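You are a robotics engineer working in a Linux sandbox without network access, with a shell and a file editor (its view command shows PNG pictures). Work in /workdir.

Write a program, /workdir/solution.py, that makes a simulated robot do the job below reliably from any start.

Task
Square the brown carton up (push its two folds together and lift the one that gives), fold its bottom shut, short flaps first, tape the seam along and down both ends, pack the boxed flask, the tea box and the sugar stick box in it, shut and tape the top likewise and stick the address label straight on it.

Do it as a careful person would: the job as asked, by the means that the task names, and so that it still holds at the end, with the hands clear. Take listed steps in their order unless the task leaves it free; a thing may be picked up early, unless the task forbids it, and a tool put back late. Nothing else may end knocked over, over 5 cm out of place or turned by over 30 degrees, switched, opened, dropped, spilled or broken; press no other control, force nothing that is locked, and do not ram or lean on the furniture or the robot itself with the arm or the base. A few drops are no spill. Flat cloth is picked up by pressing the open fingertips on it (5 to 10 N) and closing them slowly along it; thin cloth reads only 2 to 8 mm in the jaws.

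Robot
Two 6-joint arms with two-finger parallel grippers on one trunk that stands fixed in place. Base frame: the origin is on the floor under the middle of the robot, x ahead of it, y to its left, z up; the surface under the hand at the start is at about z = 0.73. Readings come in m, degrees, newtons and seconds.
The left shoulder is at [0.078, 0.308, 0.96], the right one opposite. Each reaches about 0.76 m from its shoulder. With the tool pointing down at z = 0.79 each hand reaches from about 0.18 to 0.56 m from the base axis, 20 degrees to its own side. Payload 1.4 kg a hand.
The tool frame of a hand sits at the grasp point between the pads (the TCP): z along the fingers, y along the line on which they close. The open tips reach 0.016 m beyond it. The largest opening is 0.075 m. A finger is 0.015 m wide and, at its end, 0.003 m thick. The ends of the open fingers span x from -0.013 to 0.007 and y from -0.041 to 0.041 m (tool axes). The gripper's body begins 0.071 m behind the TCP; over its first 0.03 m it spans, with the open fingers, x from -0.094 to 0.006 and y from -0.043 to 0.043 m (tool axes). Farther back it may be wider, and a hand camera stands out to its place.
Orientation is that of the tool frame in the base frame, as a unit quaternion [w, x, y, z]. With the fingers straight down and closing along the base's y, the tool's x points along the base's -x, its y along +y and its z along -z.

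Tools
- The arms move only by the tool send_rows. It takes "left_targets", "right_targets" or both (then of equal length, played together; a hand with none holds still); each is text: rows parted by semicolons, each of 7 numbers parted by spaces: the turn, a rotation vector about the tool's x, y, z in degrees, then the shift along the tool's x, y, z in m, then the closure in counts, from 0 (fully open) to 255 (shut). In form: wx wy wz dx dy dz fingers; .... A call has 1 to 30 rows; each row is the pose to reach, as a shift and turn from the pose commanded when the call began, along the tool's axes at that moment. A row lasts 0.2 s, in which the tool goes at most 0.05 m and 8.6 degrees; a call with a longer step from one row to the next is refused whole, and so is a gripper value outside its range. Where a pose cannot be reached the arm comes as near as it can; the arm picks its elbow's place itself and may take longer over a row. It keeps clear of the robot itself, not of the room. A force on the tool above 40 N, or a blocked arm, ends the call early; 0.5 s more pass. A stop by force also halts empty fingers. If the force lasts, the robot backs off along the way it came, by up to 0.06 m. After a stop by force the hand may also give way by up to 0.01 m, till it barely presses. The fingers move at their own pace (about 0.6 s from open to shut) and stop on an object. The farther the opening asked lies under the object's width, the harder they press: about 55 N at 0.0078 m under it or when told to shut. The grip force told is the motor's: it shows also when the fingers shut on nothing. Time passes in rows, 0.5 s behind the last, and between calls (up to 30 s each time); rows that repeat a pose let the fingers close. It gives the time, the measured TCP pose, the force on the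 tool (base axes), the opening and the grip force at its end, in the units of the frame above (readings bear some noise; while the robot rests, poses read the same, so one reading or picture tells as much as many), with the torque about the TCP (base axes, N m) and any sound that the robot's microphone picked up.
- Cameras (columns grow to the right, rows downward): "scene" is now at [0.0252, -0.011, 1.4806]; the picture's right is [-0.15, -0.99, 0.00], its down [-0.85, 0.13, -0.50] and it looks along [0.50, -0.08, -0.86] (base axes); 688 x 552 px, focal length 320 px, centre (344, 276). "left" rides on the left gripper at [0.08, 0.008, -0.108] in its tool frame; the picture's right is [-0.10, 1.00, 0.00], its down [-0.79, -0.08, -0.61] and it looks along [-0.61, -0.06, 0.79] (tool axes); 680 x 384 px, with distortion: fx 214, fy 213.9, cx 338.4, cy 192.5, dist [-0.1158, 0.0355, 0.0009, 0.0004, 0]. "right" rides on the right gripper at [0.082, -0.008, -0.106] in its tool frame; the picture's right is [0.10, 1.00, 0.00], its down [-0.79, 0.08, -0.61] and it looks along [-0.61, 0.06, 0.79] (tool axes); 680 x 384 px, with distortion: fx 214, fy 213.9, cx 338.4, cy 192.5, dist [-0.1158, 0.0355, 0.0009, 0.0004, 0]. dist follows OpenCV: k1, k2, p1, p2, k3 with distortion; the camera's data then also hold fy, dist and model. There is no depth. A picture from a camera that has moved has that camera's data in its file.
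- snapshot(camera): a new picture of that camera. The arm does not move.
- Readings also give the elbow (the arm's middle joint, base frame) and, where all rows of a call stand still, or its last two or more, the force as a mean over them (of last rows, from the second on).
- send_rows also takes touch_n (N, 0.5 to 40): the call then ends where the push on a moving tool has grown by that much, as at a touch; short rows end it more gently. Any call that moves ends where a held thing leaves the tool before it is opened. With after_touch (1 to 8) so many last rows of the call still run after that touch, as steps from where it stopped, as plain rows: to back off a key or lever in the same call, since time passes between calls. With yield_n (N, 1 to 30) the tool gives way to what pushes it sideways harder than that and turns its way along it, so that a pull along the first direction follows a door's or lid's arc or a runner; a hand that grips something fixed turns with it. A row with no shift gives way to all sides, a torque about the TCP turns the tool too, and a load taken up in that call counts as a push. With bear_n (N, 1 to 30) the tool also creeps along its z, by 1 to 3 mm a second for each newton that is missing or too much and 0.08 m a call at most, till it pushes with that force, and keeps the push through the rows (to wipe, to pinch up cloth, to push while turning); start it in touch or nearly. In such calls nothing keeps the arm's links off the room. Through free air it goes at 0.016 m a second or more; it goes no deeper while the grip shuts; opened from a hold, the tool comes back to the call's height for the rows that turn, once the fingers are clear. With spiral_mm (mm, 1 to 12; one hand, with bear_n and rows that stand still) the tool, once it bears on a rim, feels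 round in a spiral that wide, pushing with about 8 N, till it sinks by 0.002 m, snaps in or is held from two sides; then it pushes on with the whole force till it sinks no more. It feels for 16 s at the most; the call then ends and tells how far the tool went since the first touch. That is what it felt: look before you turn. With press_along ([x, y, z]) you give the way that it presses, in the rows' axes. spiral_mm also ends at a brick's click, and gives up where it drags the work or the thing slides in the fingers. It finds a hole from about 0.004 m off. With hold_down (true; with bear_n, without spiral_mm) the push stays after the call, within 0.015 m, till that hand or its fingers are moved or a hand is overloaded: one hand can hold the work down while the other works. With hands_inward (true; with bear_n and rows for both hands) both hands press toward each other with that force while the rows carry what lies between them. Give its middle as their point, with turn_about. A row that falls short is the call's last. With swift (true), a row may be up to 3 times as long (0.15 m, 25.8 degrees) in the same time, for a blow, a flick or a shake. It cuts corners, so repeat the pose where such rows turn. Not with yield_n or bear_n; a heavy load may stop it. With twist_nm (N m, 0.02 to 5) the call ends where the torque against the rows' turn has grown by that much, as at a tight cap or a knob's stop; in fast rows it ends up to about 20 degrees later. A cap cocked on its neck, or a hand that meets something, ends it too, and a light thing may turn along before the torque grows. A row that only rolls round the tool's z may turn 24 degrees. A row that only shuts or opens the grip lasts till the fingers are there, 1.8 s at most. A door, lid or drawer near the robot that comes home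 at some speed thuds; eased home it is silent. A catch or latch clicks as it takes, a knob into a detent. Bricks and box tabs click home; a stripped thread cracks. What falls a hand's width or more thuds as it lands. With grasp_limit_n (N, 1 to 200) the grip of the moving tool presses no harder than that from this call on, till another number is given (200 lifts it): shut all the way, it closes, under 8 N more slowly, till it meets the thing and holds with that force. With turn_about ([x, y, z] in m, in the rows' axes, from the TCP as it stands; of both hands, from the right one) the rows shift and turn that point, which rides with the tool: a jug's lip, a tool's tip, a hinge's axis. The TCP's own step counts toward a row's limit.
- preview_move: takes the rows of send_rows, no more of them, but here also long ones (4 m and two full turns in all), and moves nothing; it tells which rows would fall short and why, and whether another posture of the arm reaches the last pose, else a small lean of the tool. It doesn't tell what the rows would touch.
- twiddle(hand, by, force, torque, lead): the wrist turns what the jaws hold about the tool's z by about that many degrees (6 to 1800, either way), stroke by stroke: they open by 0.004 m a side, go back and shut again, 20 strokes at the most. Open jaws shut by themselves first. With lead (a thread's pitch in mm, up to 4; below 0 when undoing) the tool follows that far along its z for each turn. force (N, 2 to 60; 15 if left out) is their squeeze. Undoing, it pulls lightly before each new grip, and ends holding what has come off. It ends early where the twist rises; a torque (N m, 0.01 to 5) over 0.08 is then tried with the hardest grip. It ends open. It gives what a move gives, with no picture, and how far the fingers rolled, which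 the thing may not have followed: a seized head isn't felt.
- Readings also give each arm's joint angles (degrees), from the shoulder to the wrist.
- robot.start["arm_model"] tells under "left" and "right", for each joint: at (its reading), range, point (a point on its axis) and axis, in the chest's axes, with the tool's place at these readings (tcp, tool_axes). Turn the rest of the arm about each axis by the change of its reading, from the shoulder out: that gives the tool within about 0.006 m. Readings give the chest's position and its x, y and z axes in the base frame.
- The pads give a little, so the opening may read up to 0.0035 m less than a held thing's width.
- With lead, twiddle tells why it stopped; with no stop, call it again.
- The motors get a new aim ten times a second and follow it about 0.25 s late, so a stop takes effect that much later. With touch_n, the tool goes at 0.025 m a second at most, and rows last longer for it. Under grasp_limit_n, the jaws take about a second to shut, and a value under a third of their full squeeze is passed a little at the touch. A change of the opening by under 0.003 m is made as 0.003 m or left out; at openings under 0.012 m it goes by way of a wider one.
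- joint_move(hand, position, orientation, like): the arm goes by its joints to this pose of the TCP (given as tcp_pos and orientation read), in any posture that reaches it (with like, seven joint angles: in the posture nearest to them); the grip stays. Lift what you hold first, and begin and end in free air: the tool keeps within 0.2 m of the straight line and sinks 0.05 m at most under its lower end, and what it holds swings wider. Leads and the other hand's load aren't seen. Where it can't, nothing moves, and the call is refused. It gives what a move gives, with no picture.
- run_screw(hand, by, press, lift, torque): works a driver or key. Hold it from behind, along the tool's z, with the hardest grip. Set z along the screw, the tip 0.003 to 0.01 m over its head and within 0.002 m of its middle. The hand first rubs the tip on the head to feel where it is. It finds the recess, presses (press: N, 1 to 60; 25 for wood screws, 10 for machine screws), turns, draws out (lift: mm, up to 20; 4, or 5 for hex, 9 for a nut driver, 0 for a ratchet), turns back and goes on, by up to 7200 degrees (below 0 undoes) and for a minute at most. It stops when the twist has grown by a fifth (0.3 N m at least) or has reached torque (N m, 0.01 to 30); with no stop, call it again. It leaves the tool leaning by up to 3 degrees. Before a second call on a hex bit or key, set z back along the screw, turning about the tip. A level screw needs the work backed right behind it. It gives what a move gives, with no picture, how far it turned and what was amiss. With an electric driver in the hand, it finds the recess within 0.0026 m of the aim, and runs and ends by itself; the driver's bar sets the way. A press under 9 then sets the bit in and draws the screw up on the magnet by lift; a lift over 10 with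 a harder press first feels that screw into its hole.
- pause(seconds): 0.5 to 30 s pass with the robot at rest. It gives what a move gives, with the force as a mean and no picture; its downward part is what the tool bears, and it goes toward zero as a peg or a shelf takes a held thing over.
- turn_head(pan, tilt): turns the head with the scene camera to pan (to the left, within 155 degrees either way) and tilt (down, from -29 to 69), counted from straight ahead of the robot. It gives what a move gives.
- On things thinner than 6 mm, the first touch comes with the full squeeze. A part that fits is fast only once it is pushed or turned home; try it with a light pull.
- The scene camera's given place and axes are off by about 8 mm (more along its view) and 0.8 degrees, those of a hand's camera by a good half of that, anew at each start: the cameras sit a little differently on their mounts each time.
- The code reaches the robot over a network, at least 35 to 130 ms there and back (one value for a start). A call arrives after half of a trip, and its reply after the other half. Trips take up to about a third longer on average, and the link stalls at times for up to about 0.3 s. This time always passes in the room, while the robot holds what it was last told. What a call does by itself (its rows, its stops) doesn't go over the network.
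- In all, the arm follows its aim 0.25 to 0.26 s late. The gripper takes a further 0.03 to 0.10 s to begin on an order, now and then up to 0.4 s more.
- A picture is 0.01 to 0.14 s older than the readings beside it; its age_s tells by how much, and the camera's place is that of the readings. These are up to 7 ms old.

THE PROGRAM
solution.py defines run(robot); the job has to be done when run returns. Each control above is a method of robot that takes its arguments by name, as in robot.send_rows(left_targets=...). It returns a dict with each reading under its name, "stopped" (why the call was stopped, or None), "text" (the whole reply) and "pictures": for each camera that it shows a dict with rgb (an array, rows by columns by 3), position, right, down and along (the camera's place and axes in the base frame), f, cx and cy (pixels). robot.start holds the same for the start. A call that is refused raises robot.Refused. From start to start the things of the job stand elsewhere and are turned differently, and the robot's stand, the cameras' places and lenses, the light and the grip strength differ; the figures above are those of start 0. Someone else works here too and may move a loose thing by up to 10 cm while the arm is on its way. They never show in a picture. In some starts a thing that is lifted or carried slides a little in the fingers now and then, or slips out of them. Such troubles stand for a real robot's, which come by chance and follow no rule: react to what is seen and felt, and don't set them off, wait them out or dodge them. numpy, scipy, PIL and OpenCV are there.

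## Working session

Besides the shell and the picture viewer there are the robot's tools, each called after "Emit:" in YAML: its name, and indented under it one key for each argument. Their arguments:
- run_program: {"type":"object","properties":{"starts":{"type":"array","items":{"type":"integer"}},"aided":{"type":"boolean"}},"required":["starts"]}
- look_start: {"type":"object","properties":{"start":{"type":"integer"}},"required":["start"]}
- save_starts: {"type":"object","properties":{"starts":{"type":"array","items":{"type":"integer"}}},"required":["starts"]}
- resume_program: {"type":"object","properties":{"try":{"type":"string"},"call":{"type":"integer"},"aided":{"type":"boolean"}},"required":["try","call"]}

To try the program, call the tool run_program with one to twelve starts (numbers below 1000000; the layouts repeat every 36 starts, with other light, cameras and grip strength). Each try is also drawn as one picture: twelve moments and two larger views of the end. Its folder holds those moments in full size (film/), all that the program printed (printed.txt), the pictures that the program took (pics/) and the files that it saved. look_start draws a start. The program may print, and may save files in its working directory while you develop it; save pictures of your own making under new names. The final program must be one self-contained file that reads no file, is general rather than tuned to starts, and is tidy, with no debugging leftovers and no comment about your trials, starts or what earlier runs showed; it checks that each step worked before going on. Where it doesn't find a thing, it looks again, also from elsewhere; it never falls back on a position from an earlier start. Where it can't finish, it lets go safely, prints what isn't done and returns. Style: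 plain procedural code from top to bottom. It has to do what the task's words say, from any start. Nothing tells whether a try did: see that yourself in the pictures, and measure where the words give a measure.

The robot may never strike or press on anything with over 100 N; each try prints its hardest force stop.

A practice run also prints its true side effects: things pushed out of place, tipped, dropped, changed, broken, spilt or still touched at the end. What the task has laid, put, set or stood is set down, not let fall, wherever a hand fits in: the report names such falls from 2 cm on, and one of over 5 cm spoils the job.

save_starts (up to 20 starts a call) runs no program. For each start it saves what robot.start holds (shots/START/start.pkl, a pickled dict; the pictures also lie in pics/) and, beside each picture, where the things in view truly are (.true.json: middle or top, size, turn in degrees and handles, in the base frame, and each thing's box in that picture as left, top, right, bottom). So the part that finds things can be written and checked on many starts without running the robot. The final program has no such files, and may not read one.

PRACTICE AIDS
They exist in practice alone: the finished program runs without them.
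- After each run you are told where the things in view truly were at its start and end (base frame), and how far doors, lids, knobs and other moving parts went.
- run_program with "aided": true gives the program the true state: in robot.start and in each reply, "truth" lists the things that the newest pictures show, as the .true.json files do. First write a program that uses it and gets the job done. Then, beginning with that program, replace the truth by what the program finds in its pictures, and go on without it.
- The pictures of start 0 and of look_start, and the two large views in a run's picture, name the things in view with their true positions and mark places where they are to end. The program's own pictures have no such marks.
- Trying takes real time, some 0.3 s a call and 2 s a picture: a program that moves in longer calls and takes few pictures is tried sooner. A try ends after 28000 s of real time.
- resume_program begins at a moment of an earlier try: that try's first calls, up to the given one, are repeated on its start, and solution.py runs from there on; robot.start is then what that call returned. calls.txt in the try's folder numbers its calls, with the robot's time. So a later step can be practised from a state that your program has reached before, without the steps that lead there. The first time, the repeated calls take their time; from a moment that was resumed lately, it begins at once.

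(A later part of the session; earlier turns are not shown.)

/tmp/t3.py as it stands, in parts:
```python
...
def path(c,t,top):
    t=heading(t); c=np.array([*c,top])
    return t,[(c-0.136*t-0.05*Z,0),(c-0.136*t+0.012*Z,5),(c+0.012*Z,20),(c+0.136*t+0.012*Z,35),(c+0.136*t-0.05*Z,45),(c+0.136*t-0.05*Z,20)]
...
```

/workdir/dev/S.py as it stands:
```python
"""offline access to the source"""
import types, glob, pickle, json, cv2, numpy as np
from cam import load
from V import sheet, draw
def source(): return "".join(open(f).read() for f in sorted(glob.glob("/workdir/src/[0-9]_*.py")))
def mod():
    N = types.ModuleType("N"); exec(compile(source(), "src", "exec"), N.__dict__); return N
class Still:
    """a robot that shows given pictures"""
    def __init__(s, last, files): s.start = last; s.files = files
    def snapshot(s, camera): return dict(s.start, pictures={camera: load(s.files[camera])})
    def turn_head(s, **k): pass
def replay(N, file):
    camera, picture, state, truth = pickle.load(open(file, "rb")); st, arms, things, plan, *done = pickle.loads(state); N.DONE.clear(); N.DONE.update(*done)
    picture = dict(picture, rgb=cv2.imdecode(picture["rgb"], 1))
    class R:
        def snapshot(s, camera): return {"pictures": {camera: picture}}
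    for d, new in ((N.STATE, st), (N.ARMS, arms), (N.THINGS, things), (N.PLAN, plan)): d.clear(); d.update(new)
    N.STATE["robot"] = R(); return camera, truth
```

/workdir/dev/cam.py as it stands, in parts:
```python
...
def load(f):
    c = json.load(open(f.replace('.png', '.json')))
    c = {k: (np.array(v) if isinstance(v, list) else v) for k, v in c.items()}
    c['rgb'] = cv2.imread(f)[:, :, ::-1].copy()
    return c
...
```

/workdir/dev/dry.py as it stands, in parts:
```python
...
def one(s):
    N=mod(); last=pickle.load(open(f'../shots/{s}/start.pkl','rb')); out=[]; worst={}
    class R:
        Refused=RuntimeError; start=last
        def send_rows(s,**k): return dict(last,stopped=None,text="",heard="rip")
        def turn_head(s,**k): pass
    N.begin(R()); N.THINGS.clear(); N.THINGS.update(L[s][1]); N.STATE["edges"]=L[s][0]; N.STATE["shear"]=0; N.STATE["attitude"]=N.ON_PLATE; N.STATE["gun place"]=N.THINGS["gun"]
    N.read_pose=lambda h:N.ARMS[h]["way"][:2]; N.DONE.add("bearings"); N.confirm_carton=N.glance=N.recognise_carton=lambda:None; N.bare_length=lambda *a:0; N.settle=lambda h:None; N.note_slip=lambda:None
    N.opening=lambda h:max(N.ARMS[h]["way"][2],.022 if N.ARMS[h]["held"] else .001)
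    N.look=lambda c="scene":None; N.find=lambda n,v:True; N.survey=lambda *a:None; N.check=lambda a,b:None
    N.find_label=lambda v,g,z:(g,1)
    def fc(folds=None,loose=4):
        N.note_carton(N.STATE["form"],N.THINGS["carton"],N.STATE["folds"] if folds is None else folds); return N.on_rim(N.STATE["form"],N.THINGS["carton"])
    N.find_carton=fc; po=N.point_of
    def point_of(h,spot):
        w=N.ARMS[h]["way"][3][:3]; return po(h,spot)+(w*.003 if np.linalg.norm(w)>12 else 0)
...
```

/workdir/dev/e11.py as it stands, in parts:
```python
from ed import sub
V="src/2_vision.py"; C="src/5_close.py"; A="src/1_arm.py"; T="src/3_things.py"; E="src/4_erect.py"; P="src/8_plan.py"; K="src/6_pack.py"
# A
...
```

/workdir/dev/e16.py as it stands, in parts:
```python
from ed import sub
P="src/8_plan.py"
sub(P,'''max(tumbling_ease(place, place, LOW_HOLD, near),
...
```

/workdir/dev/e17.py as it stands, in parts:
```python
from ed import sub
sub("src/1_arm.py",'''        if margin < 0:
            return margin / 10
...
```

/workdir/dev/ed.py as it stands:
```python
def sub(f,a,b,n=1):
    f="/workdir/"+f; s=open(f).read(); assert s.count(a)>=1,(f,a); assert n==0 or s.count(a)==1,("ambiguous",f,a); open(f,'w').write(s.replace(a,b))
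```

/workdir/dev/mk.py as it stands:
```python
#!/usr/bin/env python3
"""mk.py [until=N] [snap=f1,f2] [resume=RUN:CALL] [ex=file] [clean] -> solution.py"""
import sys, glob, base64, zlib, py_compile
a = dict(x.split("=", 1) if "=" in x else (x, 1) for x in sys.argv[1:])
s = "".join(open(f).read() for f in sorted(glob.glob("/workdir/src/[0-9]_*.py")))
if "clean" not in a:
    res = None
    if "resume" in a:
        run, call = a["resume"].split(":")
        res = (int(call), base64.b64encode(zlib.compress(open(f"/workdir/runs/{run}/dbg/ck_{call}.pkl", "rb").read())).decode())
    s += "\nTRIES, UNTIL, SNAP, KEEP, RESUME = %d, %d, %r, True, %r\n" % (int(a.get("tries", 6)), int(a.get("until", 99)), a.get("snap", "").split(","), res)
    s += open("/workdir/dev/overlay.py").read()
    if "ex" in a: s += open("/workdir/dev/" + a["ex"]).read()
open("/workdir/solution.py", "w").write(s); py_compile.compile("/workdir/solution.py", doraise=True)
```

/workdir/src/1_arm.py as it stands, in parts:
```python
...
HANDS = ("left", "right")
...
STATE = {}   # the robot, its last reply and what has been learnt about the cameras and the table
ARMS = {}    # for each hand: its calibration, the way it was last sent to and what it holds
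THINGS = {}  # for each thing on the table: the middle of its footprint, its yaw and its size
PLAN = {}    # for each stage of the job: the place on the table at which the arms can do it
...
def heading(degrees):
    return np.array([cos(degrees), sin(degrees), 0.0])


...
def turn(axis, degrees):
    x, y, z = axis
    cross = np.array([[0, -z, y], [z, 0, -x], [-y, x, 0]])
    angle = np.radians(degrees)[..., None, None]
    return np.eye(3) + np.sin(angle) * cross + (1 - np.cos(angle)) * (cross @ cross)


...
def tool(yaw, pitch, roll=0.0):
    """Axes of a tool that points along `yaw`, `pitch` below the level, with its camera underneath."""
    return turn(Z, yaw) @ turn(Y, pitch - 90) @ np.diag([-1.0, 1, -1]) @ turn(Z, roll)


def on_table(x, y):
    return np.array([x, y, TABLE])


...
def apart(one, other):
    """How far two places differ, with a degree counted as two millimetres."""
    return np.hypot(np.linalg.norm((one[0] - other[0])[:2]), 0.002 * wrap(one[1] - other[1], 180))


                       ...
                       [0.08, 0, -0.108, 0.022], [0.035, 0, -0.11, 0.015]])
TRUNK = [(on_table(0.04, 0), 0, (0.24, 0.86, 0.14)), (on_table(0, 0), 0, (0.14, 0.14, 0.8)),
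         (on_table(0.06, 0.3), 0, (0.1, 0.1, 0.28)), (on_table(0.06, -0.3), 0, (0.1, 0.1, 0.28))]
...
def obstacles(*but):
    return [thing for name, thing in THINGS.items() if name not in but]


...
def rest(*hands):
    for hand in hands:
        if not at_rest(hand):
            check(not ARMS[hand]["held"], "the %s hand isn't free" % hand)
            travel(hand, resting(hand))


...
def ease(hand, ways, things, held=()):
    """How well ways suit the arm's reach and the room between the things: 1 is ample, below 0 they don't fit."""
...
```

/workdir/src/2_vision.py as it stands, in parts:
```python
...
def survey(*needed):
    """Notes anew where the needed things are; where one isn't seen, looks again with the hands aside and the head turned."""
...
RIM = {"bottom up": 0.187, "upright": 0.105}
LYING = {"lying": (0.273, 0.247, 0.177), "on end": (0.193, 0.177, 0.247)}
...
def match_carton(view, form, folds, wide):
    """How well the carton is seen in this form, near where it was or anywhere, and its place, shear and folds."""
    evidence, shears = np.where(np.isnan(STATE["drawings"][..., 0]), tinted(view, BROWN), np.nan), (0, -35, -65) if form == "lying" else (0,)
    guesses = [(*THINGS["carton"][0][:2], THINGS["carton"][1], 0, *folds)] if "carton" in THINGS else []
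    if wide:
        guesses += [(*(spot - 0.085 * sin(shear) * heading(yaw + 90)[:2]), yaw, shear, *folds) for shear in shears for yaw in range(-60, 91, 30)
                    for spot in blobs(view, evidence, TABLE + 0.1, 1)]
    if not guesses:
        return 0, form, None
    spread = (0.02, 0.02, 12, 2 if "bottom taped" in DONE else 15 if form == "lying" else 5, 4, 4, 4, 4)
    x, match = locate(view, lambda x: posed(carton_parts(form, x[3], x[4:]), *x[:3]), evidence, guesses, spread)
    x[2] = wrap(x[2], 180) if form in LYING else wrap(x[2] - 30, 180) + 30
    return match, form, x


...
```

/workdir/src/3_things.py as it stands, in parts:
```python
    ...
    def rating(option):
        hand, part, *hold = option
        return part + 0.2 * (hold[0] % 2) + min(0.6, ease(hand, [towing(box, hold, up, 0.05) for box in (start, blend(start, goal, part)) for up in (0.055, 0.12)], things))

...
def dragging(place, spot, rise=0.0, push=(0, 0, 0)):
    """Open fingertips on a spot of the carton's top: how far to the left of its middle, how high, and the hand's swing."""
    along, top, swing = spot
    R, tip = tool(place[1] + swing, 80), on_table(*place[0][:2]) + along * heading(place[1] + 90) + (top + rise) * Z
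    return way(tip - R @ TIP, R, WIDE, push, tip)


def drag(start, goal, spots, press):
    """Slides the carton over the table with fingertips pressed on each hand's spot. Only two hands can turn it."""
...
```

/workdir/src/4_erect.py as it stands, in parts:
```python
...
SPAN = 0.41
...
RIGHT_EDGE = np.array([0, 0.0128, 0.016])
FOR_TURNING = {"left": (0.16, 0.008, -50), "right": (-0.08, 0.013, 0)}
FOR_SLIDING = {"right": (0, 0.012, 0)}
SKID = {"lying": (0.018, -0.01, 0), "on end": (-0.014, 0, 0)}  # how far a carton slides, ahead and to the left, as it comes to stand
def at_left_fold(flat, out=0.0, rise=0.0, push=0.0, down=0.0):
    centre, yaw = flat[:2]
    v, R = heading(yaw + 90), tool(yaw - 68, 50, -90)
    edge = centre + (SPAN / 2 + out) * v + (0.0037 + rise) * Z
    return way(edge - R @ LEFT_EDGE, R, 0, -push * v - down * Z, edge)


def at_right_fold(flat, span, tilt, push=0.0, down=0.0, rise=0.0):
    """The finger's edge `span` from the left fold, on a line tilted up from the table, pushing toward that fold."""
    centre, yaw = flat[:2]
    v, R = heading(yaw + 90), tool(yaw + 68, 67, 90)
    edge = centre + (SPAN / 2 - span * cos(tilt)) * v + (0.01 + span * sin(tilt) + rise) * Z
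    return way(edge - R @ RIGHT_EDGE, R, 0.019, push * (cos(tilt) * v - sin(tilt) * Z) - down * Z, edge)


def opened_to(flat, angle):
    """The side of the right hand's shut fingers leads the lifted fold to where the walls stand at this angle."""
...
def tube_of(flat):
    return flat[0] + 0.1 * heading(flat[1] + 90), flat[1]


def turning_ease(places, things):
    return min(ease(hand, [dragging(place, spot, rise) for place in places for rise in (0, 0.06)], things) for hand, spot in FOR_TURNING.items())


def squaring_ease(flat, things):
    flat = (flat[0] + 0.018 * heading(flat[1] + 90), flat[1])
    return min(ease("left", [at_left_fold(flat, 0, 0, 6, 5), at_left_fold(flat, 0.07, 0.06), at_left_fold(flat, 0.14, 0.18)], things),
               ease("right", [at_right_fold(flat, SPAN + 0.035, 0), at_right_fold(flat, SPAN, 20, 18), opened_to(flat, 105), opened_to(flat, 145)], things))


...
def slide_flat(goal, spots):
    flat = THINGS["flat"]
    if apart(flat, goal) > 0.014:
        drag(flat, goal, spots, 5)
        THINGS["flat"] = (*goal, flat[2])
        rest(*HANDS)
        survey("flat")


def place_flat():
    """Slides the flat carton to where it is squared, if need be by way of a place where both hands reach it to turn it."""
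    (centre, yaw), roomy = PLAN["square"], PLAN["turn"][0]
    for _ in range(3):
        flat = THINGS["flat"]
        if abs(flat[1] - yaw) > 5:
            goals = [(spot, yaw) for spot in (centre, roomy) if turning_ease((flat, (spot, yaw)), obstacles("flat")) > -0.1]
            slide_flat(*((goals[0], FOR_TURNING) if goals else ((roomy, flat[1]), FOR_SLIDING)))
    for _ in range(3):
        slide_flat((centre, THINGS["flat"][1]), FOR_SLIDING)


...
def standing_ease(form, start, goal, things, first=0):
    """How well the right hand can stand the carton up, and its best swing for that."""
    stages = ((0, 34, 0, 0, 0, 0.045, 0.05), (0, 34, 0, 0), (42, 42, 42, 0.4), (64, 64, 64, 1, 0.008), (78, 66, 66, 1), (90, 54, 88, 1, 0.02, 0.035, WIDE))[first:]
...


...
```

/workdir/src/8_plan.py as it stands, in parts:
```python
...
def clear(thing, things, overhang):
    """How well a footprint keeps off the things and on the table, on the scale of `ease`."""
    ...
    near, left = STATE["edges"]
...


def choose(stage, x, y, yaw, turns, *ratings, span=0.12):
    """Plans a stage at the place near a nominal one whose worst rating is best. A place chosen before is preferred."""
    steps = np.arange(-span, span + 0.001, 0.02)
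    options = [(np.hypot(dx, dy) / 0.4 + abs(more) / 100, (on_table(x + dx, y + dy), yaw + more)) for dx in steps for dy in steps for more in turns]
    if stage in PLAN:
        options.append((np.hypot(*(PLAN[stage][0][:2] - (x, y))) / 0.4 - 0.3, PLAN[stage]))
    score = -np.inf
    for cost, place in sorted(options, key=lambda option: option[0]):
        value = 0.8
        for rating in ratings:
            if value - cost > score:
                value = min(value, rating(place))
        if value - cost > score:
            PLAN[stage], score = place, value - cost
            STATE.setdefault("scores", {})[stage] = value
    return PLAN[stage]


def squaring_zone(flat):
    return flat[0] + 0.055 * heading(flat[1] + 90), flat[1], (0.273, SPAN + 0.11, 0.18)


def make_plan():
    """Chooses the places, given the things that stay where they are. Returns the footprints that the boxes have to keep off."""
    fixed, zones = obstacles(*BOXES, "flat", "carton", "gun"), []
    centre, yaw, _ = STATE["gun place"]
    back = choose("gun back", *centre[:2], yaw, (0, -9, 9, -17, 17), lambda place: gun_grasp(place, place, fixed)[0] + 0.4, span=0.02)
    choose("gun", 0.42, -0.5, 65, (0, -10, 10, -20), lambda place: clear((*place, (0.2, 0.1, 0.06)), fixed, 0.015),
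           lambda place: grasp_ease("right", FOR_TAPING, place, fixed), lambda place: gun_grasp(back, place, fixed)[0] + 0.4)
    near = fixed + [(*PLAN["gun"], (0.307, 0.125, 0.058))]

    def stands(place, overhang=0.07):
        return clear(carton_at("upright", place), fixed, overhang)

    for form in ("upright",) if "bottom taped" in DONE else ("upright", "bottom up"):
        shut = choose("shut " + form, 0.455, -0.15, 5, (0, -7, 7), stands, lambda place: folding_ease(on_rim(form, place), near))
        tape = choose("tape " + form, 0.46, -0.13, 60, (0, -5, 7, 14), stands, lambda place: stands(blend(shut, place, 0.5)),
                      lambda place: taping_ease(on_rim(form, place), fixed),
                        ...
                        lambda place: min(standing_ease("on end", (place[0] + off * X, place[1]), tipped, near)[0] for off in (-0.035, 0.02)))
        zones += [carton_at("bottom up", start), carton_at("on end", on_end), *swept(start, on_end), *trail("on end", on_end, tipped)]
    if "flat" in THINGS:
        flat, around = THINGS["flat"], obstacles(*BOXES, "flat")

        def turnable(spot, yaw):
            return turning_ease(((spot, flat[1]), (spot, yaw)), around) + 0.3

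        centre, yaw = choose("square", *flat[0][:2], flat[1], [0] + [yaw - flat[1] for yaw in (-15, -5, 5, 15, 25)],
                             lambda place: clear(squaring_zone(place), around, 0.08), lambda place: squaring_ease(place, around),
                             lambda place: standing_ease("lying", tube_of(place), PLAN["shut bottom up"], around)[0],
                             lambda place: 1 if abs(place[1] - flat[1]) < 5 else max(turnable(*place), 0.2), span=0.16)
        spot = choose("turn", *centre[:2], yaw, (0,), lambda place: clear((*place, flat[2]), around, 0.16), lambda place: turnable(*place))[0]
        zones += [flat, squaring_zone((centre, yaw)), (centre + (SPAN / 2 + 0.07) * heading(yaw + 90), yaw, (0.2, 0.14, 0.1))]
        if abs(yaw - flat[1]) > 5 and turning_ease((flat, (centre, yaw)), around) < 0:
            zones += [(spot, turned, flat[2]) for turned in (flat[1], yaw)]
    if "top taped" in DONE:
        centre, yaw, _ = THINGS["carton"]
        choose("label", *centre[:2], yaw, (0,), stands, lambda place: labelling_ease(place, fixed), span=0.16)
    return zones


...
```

```bash
cd /workdir/dev; export OMP_NUM_THREADS=1 OPENBLAS_NUM_THREADS=1; cat > /tmp/a5.py <<'E'
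import sys,re; sys.path.insert(0,'/workdir/dev')
from S import *
from multiprocessing import Pool
L=pickle.load(open("/workdir/dev/layouts.pkl","rb"))
def one(s):
    N=mod()
    for h in N.HANDS: N.ARMS[h]=dict(offset=np.zeros(6),shift=np.zeros(3))
    N.THINGS.update(L[s][1]); N.STATE["edges"]=L[s][0]; N.TRUNK[0]=(N.on_table(.04,0),0,(.256,.86,.14))
    around=N.obstacles(*N.BOXES,"flat"); goal=(N.on_table(.415,-.15),5); S=N.SPAN
    def sq(pl,u):
        flat=(pl[0]+0.018*N.heading(pl[1]+90),pl[1]); f2=(flat[0]+u*N.heading(pl[1]),pl[1])
        return min(N.ease("left",[N.at_left_fold(f2,0,0,6,5),N.at_left_fold(f2,.07,.06),N.at_left_fold(f2,.14,.18)],around),
          N.ease("right",[N.at_right_fold(f2,S+.035,0),N.at_right_fold(f2,S,20,18),N.opened_to(flat,105),N.opened_to(flat,145)],around))
    best={0:(-9,),1:(-9,)}
    for yaw in (15,10,5,0,20,-5,-10,-15,-20,-25):
      for x in np.arange(.34,.50,.01):
        for y in np.arange(-.12,-.38,-.02):
            pl=(N.on_table(x,y),yaw); lo=best[0][0]; c=min(N.clear(N.squaring_zone(pl),around,.08),.8)
            if c<=lo: continue
            a=sq(pl,0); b=max(a,sq(pl,.03),sq(pl,-.03)) if a<c else a
            if b<=lo: continue
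            st=N.standing_ease("lying",N.tube_of(pl),goal,around)[0]
            for k,v in ((0,a),(1,b)): best[k]=max(best[k],(round(min(c,v,st),2),round(x,2),round(y,2),yaw))
    return s,[list(map(float,b)) for b in best.values()]
for r in Pool(2).imap(one,[0,4,13,30,33,19,10,11,34,21,35,29,26,3]): print(r,flush=True)
E
time python3 /tmp/a5.py
```

```text
(0, [[0.8, 0.4, -0.22, 10.0], [0.8, 0.4, -0.22, 10.0]])
(4, [[0.8, 0.38, -0.32, -15.0], [0.8, 0.41, -0.32, -10.0]])
(13, [[0.41, 0.36, -0.2, 10.0], [0.59, 0.38, -0.2, 15.0]])
(30, [[0.8, 0.43, -0.14, 10.0], [0.8, 0.43, -0.14, 10.0]])
(33, [[0.8, 0.41, -0.2, 5.0], [0.8, 0.41, -0.2, 5.0]])
(19, [[0.8, 0.42, -0.16, 15.0], [0.8, 0.42, -0.16, 15.0]])
(10, [[0.72, 0.39, -0.16, 15.0], [0.76, 0.38, -0.34, -15.0]])
(11, [[0.8, 0.42, -0.14, 15.0], [0.8, 0.42, -0.14, 15.0]])
(34, [[0.72, 0.43, -0.14, 10.0], [0.75, 0.4, -0.16, 15.0]])
(21, [[0.8, 0.45, -0.18, 5.0], [0.8, 0.48, -0.16, 10.0]])
(35, [[0.8, 0.45, -0.12, 15.0], [0.8, 0.45, -0.12, 15.0]])
(29, [[0.8, 0.42, -0.14, 15.0], [0.8, 0.42, -0.14, 15.0]])
(26, [[0.8, 0.43, -0.12, 15.0], [0.8, 0.43, -0.12, 15.0]])
(3, [[0.8, 0.42, -0.14, 15.0], [0.8, 0.42, -0.14, 15.0]])
real	0m30.155s
user	0m58.419s
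sys	0m0.098s
```

```bash
cd /workdir; export OMP_NUM_THREADS=1 OPENBLAS_NUM_THREADS=1; cp -r src src_ctx18; cat dev/ed.py; grep -n "dragging\|drag(" src/*.py; sed -n 150,260p dev/overlay.py
```

```text
def sub(f,a,b,n=1):
    f="/workdir/"+f; s=open(f).read(); assert s.count(a)>=1,(f,a); assert n==0 or s.count(a)==1,("ambiguous",f,a); open(f,'w').write(s.replace(a,b))
src/3_things.py:225:def dragging(place, spot, rise=0.0, push=(0, 0, 0)):
src/3_things.py:232:def drag(start, goal, spots, press):
src/3_things.py:235:        follow({hand: [dragging(blend(start, goal, part), spot, rise, press * (0.45 * pull * pulls[hand] - down * Z))
src/3_things.py:240:        shift = dragging(goal, spot)[0] - dragging(start, spot)[0]
src/3_things.py:242:        travel(hand, dragging(start, spot, 0.05))
src/3_things.py:256:            drag(box, (goal[0], box[1]), {"right": (0, RIM[STATE["form"]] + 0.004, 0)}, 8)
src/4_erect.py:44:    return min(ease(hand, [dragging(place, spot, rise) for place in places for rise in (0, 0.06)], things) for hand, spot in FOR_TURNING.items())
src/4_erect.py:97:        drag(flat, goal, spots, 5)
src/7_label.py:32:               ease("right", [dabbing(box, -0.13, 0.06), dabbing(box, 0.05, 0, 6), dragging(place, (0, 0.109, 0), 0.05)], things))


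def match_carton(view, form, folds, wide):
    found = _match_carton(view, form, folds, wide)
    if wide:
        DBG["wide"] = DBG.get("wide", "") + " %s:%.2f" % (form, found[0])
    return found


def accept_carton(match, form, x):
    try:
        return _accept_carton(match, form, x)
    finally:
        t, s = DBG["truth"].get("in"), ""
        if t and t["call"] == DBG["calls"] and form in RIM:
            s = "err %s %.0f" % (mm(x[:2] - t["top"][:2]), wrap(x[2] - t["yaw"] - 90, 180))
        log("  carton", where(), form, "%.2f" % match, mm(x[:2]), "%.0f" % x[2], "sh%.0f" % x[3], s, DBG.pop("wide", ""), changes())


def bare_length(*a):
    length = _bare_length(*a)
    log("  BARE", mm(length))
    return length


def find_label(*a):
    label, match = _find_label(*a)
    t = DBG["truth"].get("label")
    log("  LABEL %.2f" % match, mm(label[0][:2]), "%.0f" % label[1], "true %s %.0f" % (mm(t["centre"]), t["yaw"]) if t else "")
    return label, match


_note_slip = note_slip


def note_slip():
    try:
        _note_slip()
    finally:
        (p, R), t, s = pose("right"), DBG["truth"].get("gun"), ""
        for _, spot, grip in (FOR_TAPING, ARMS["right"]["grasp"]):
            s += " err%s tilt %.1f" % (mm(p + R @ grip.T @ (0.029 * Z - spot) - (t["centre"] if t else 0)), np.degrees(np.arccos((R @ grip.T)[2, 2])))
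        log("  SLIP", mm(spot - HANDLE), "%.1f" % rotvec(grip @ FOR_TAPING[2].T)[1], s, "true", t and t["tilt"])


_make_plan = make_plan


def make_plan(*a):
    STATE["scores"], t = {}, time.time()
    zones = _make_plan(*a)
    log("  plan", *["%s=%s%d(%.1f)" % (n, mm(p[0][:2]), p[1], STATE["scores"][n]) for n, p in PLAN.items() if n in STATE["scores"] and DBG.get("p" + n) is not p and not DBG.update({"p" + n: p})], "%.1fs" % (time.time() - t))
    return zones


_calibrate_arm = calibrate_arm


def calibrate_arm(hand, *a):
    try:
        _calibrate_arm(hand, *a)
    finally:
        log("  calib", hand, ARMS[hand]["offset"].round(1).tolist(), mm(ARMS[hand]["shift"]), mm(STATE["mount"][hand]))


_check = check


def check(worked, complaint):
    if not worked:
        log("TROUBLE", where(), complaint)
        snap("scene", "trouble")
    _check(worked, complaint)


class Done(Exception):
    pass


def checkpoint(name, extra=None):
    state = {k: v for k, v in STATE.items() if k not in ("robot", "last")}
    pickle.dump((state, ARMS, THINGS, PLAN, DONE), open("dbg/ck_%d.pkl" % DBG["calls"], "wb"))
    log("=====", name, "real %.0fs" % (time.time() - T0))


def logged(number, name, step):
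    def logged():
        if number > UNTIL:
            raise Done()
        checkpoint("%d %s" % (number, name), number)
        step()
    return logged


ATTEMPTS = TRIES
STEPS = [(name, logged(number, name, step), done) for number, (name, step, done) in enumerate(STEPS)]
_run, _begin, T0 = run, begin, time.time()


def begin(robot):
    _begin(robot)
    if RESUME:
        state, arms, things, plan, done = pickle.loads(zlib.decompress(base64.b64decode(RESUME[1])))
        DBG["calls"] = RESUME[0]
        THINGS.clear()
        STATE.update(state), [ARMS[h].update(arms[h]) for h in HANDS], THINGS.update(things), PLAN.update(plan)
        DONE.update(done)


def run(robot):
    try:
```

```bash
cd /workdir; export OMP_NUM_THREADS=1 OPENBLAS_NUM_THREADS=1; cat > /tmp/e1.py <<'E'
import sys; sys.path.insert(0,'/workdir/dev')
from ed import sub
sub("src/3_things.py",'''    """Open fingertips on a spot of the carton's top: how far to the left of its middle, how high, and the hand's swing."""
    along, top, swing = spot
    R, tip = tool(place[1] + swing, 80), on_table(*place[0][:2]) + along * heading(place[1] + 90) + (top + rise) * Z''',
'''    """Open fingertips on a spot of the carton's top: a point in the carton's frame, and the hand's swing."""
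    *point, swing = spot
    R, tip = tool(place[1] + swing, 80), on_table(*place[0][:2]) + turn(Z, place[1]) @ point + rise * Z''')
sub("src/3_things.py",'{"right": (0, RIM[STATE["form"]] + 0.004, 0)}','{"right": (0, 0, RIM[STATE["form"]] + 0.004, 0)}')
sub("src/7_label.py",'dragging(place, (0, 0.109, 0), 0.05)','dragging(place, (0, 0, 0.109, 0), 0.05)')
sub("src/4_erect.py",'''FOR_TURNING = {"left": (0.16, 0.008, -50), "right": (-0.08, 0.013, 0)}
FOR_SLIDING = {"right": (0, 0.012, 0)}''','''FOR_TURNING = {"left": (-0.035, 0.16, 0.008, -50), "right": (0, -0.08, 0.013, 0)}
FOR_SLIDING = {"right": (0, 0, 0.012, 0)}''')
sub("src/4_erect.py",'''def squaring_ease(flat, things):
    flat = (flat[0] + 0.018 * heading(flat[1] + 90), flat[1])
    return min(ease("left", [at_left_fold(flat, 0, 0, 6, 5), at_left_fold(flat, 0.07, 0.06), at_left_fold(flat, 0.14, 0.18)], things),
               ease("right", [at_right_fold(flat, SPAN + 0.035, 0), at_right_fold(flat, SPAN, 20, 18), opened_to(flat, 105), opened_to(flat, 145)], things))
''','''def squaring_zone(flat):
    return flat[0] + 0.055 * heading(flat[1] + 90), flat[1], (0.273, SPAN + 0.11, 0.18)


def squaring_ratings(things):
    """What a place for squaring is rated by: the room for the carton, for each hand, and for standing it up afterwards."""
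    def pushed(place):
        return place[0] + 0.018 * heading(place[1] + 90), place[1]

    def left(flat):
        return [at_left_fold(flat, 0, 0, 6, 5), at_left_fold(flat, 0.07, 0.06), at_left_fold(flat, 0.14, 0.18)]

    def right(flat):
        return [at_right_fold(flat, SPAN + 0.035, 0), at_right_fold(flat, SPAN, 20, 18), opened_to(flat, 105), opened_to(flat, 145)]

    return (lambda place: clear(squaring_zone(place), things, 0.08),
            lambda place: ease("left", left(pushed(place)), things), lambda place: ease("right", right(pushed(place)), things),
            lambda place: standing_ease("lying", tube_of(place), PLAN["shut bottom up"], things)[0])
''')
sub("src/4_erect.py",'''    flat = THINGS["flat"]
    if apart(flat, goal) > 0.014:
        drag(flat, goal, spots, 5)
        THINGS["flat"] = (*goal, flat[2])
        rest(*HANDS)
        survey("flat")
''','''    drag(THINGS["flat"], goal, spots, 5)
    THINGS["flat"] = (*goal, THINGS["flat"][2])
    rest(*HANDS)
    survey("flat")
''')
sub("src/4_erect.py",'''    for _ in range(3):
        flat = THINGS["flat"]
        if abs(flat[1] - yaw) > 5:
            goals = [(spot, yaw) for spot in (centre, roomy) if turning_ease((flat, (spot, yaw)), obstacles("flat")) > -0.1]
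            slide_flat(*((goals[0], FOR_TURNING) if goals else ((roomy, flat[1]), FOR_SLIDING)))
    for _ in range(3):
        slide_flat((centre, THINGS["flat"][1]), FOR_SLIDING)
''','''    for _ in range(7):
        flat, things = THINGS["flat"], obstacles("flat")
        if abs(flat[1] - yaw) > 5:
            goals = [(spot, yaw) for spot in (centre, roomy) if turning_ease((flat, (spot, yaw)), things) > -0.1]
            slide_flat(*((goals[0], FOR_TURNING) if goals else ((roomy, flat[1]), FOR_SLIDING)))
        else:
            PLAN.pop("square at this yaw", None)
            goal = choose("square at this yaw", *centre[:2], flat[1], (0,), *squaring_ratings(things), span=0.03, step=0.01)
            now, then = (min(rating(place) for rating in squaring_ratings(things)) for place in (flat, goal))
            if now > min(then - 0.2, 0.5):
                return
            slide_flat(goal, FOR_SLIDING)
''')
sub("src/8_plan.py",'''def choose(stage, x, y, yaw, turns, *ratings, span=0.12):''','''def choose(stage, x, y, yaw, turns, *ratings, span=0.12, step=0.02):''')
sub("src/8_plan.py",'np.arange(-span, span + 0.001, 0.02)','np.arange(-span, span + 0.001, step)')
sub("src/8_plan.py",'''def squaring_zone(flat):
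    return flat[0] + 0.055 * heading(flat[1] + 90), flat[1], (0.273, SPAN + 0.11, 0.18)


''','')
sub("src/8_plan.py",'''        centre, yaw = choose("square", *flat[0][:2], flat[1], [0] + [yaw - flat[1] for yaw in (-15, -5, 5, 15, 25)],
                             lambda place: clear(squaring_zone(place), around, 0.08), lambda place: squaring_ease(place, around),
                             lambda place: standing_ease("lying", tube_of(place), PLAN["shut bottom up"], around)[0],
                             lambda place: 1 if abs(place[1] - flat[1]) < 5 else max(turnable(*place), 0.2), span=0.16)
        spot = choose("turn", *centre[:2], yaw, (0,), lambda place: clear((*place, flat[2]), around, 0.16), lambda place: turnable(*place))[0]
''','''        centre, yaw = choose("square", *flat[0][:2], flat[1], [0] + [yaw - flat[1] for yaw in range(-15, 21, 5)], *squaring_ratings(around),
                             lambda place: 1 if abs(place[1] - flat[1]) < 5 else max(turnable(*place), 0.5), span=0.16)
        spot = choose("turn", *centre[:2], yaw, (0,), lambda place: clear((*place, flat[2]), around, 0.16),
                      lambda place: min(turnable(*place), turnable(place[0] + 0.02 * (X - Y), yaw)))[0]
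''')
sub("src/1_arm.py","(0.24, 0.86, 0.14)","(0.256, 0.86, 0.14)")
sub("src/2_vision.py",'''for shear in shears for yaw in range(-60, 91, 30)
''','''for shear in shears
                    for yaw in ((-25, 0, 25) if form in LYING else range(-60, 91, 30))
''')
sub("dev/dry.py",'''        def turn_head(s,**k): pass
''','''        def turn_head(s,**k): pass
        def pause(s,**k): return dict(last,stopped=None,text="")
''')
sub("dev/dry.py",'N.settle=lambda h:None;','N.settle=lambda h:None; N.gone_limp=lambda h:False;')
E
python3 /tmp/e1.py; grep -n "for shear in shears" -A3 src/2_vision.py; cd dev; time python3 dry.py 13 35 33 0 4 11 10 34 2>&1 | cut -c1-420
```

```text
375:        guesses += [(*(spot - 0.085 * sin(shear) * heading(yaw + 90)[:2]), yaw, shear, *folds) for shear in shears
376-                    for yaw in ((-25, 0, 25) if form in LYING else range(-60, 91, 30))
377-                    for spot in blobs(view, evidence, TABLE + 0.1, 1)]
378-    if not guesses:
13 15s sLtLfLgRgRgRgR plan sqe4 pa1 sqe4 sq(37 -22 10) sh(37 -14 5) ta(46 -14 60) on(37 -14 0) pa(38 -5 35); lab 0.8 
35 14s fLsLtLgRgRgRgR plan sqe5 sq(43 -29 -15) sh(43 -12 5) ta(46 -14 60) on(41 -10 0) pa(40 -5 35); lab 0.8 
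33 12s sLfLtLgRgRgRgR plan pa1 sq(40 -21 5) sh(43 -12 5) ta(46 -14 60) on(39 -10 0) pa(40 -5 35); lab 0.8 
0 14s sLfLtLgRgRgRgR plan pa0 sq(39 -24 5) sh(43 -12 5) ta(46 -14 60) on(39 -10 0) pa(40 -5 35); lab 0.8 
4 12s sLfLtRgRgRgRgR plan pa-1 sq(39 -33 -15) sh(43 -12 5) ta(46 -14 60) on(41 -10 0) pa(40 -5 35); lab 0.3 
11 48s sLfLgRgRgRgR plan tau1 li3 pa2 sq(41 -14 15) sh(43 -12 5) ta(44 -17 60) on(39 -14 0) pa(40 -5 35); lab 0.8 
10 22s tLfLsRgRgRgRgR plan li3 pa1 sq(36 -21 5) sh(37 -14 5) ta(46 -14 60) on(39 -14 0) pa(40 -5 35); lab 0.8 
34 16s sLfLgRgRgRgR plan tau5 pa2 sq(40 -15 15) sh(43 -12 5) ta(46 -14 60) on(41 -10 0) pa(40 -5 35); lab 0.8 
real	1m19.604s
user	2m36.170s
sys	0m0.160s
```

```bash
cd /workdir; python3 dev/mk.py tries=5
```

```text
(no output)
```

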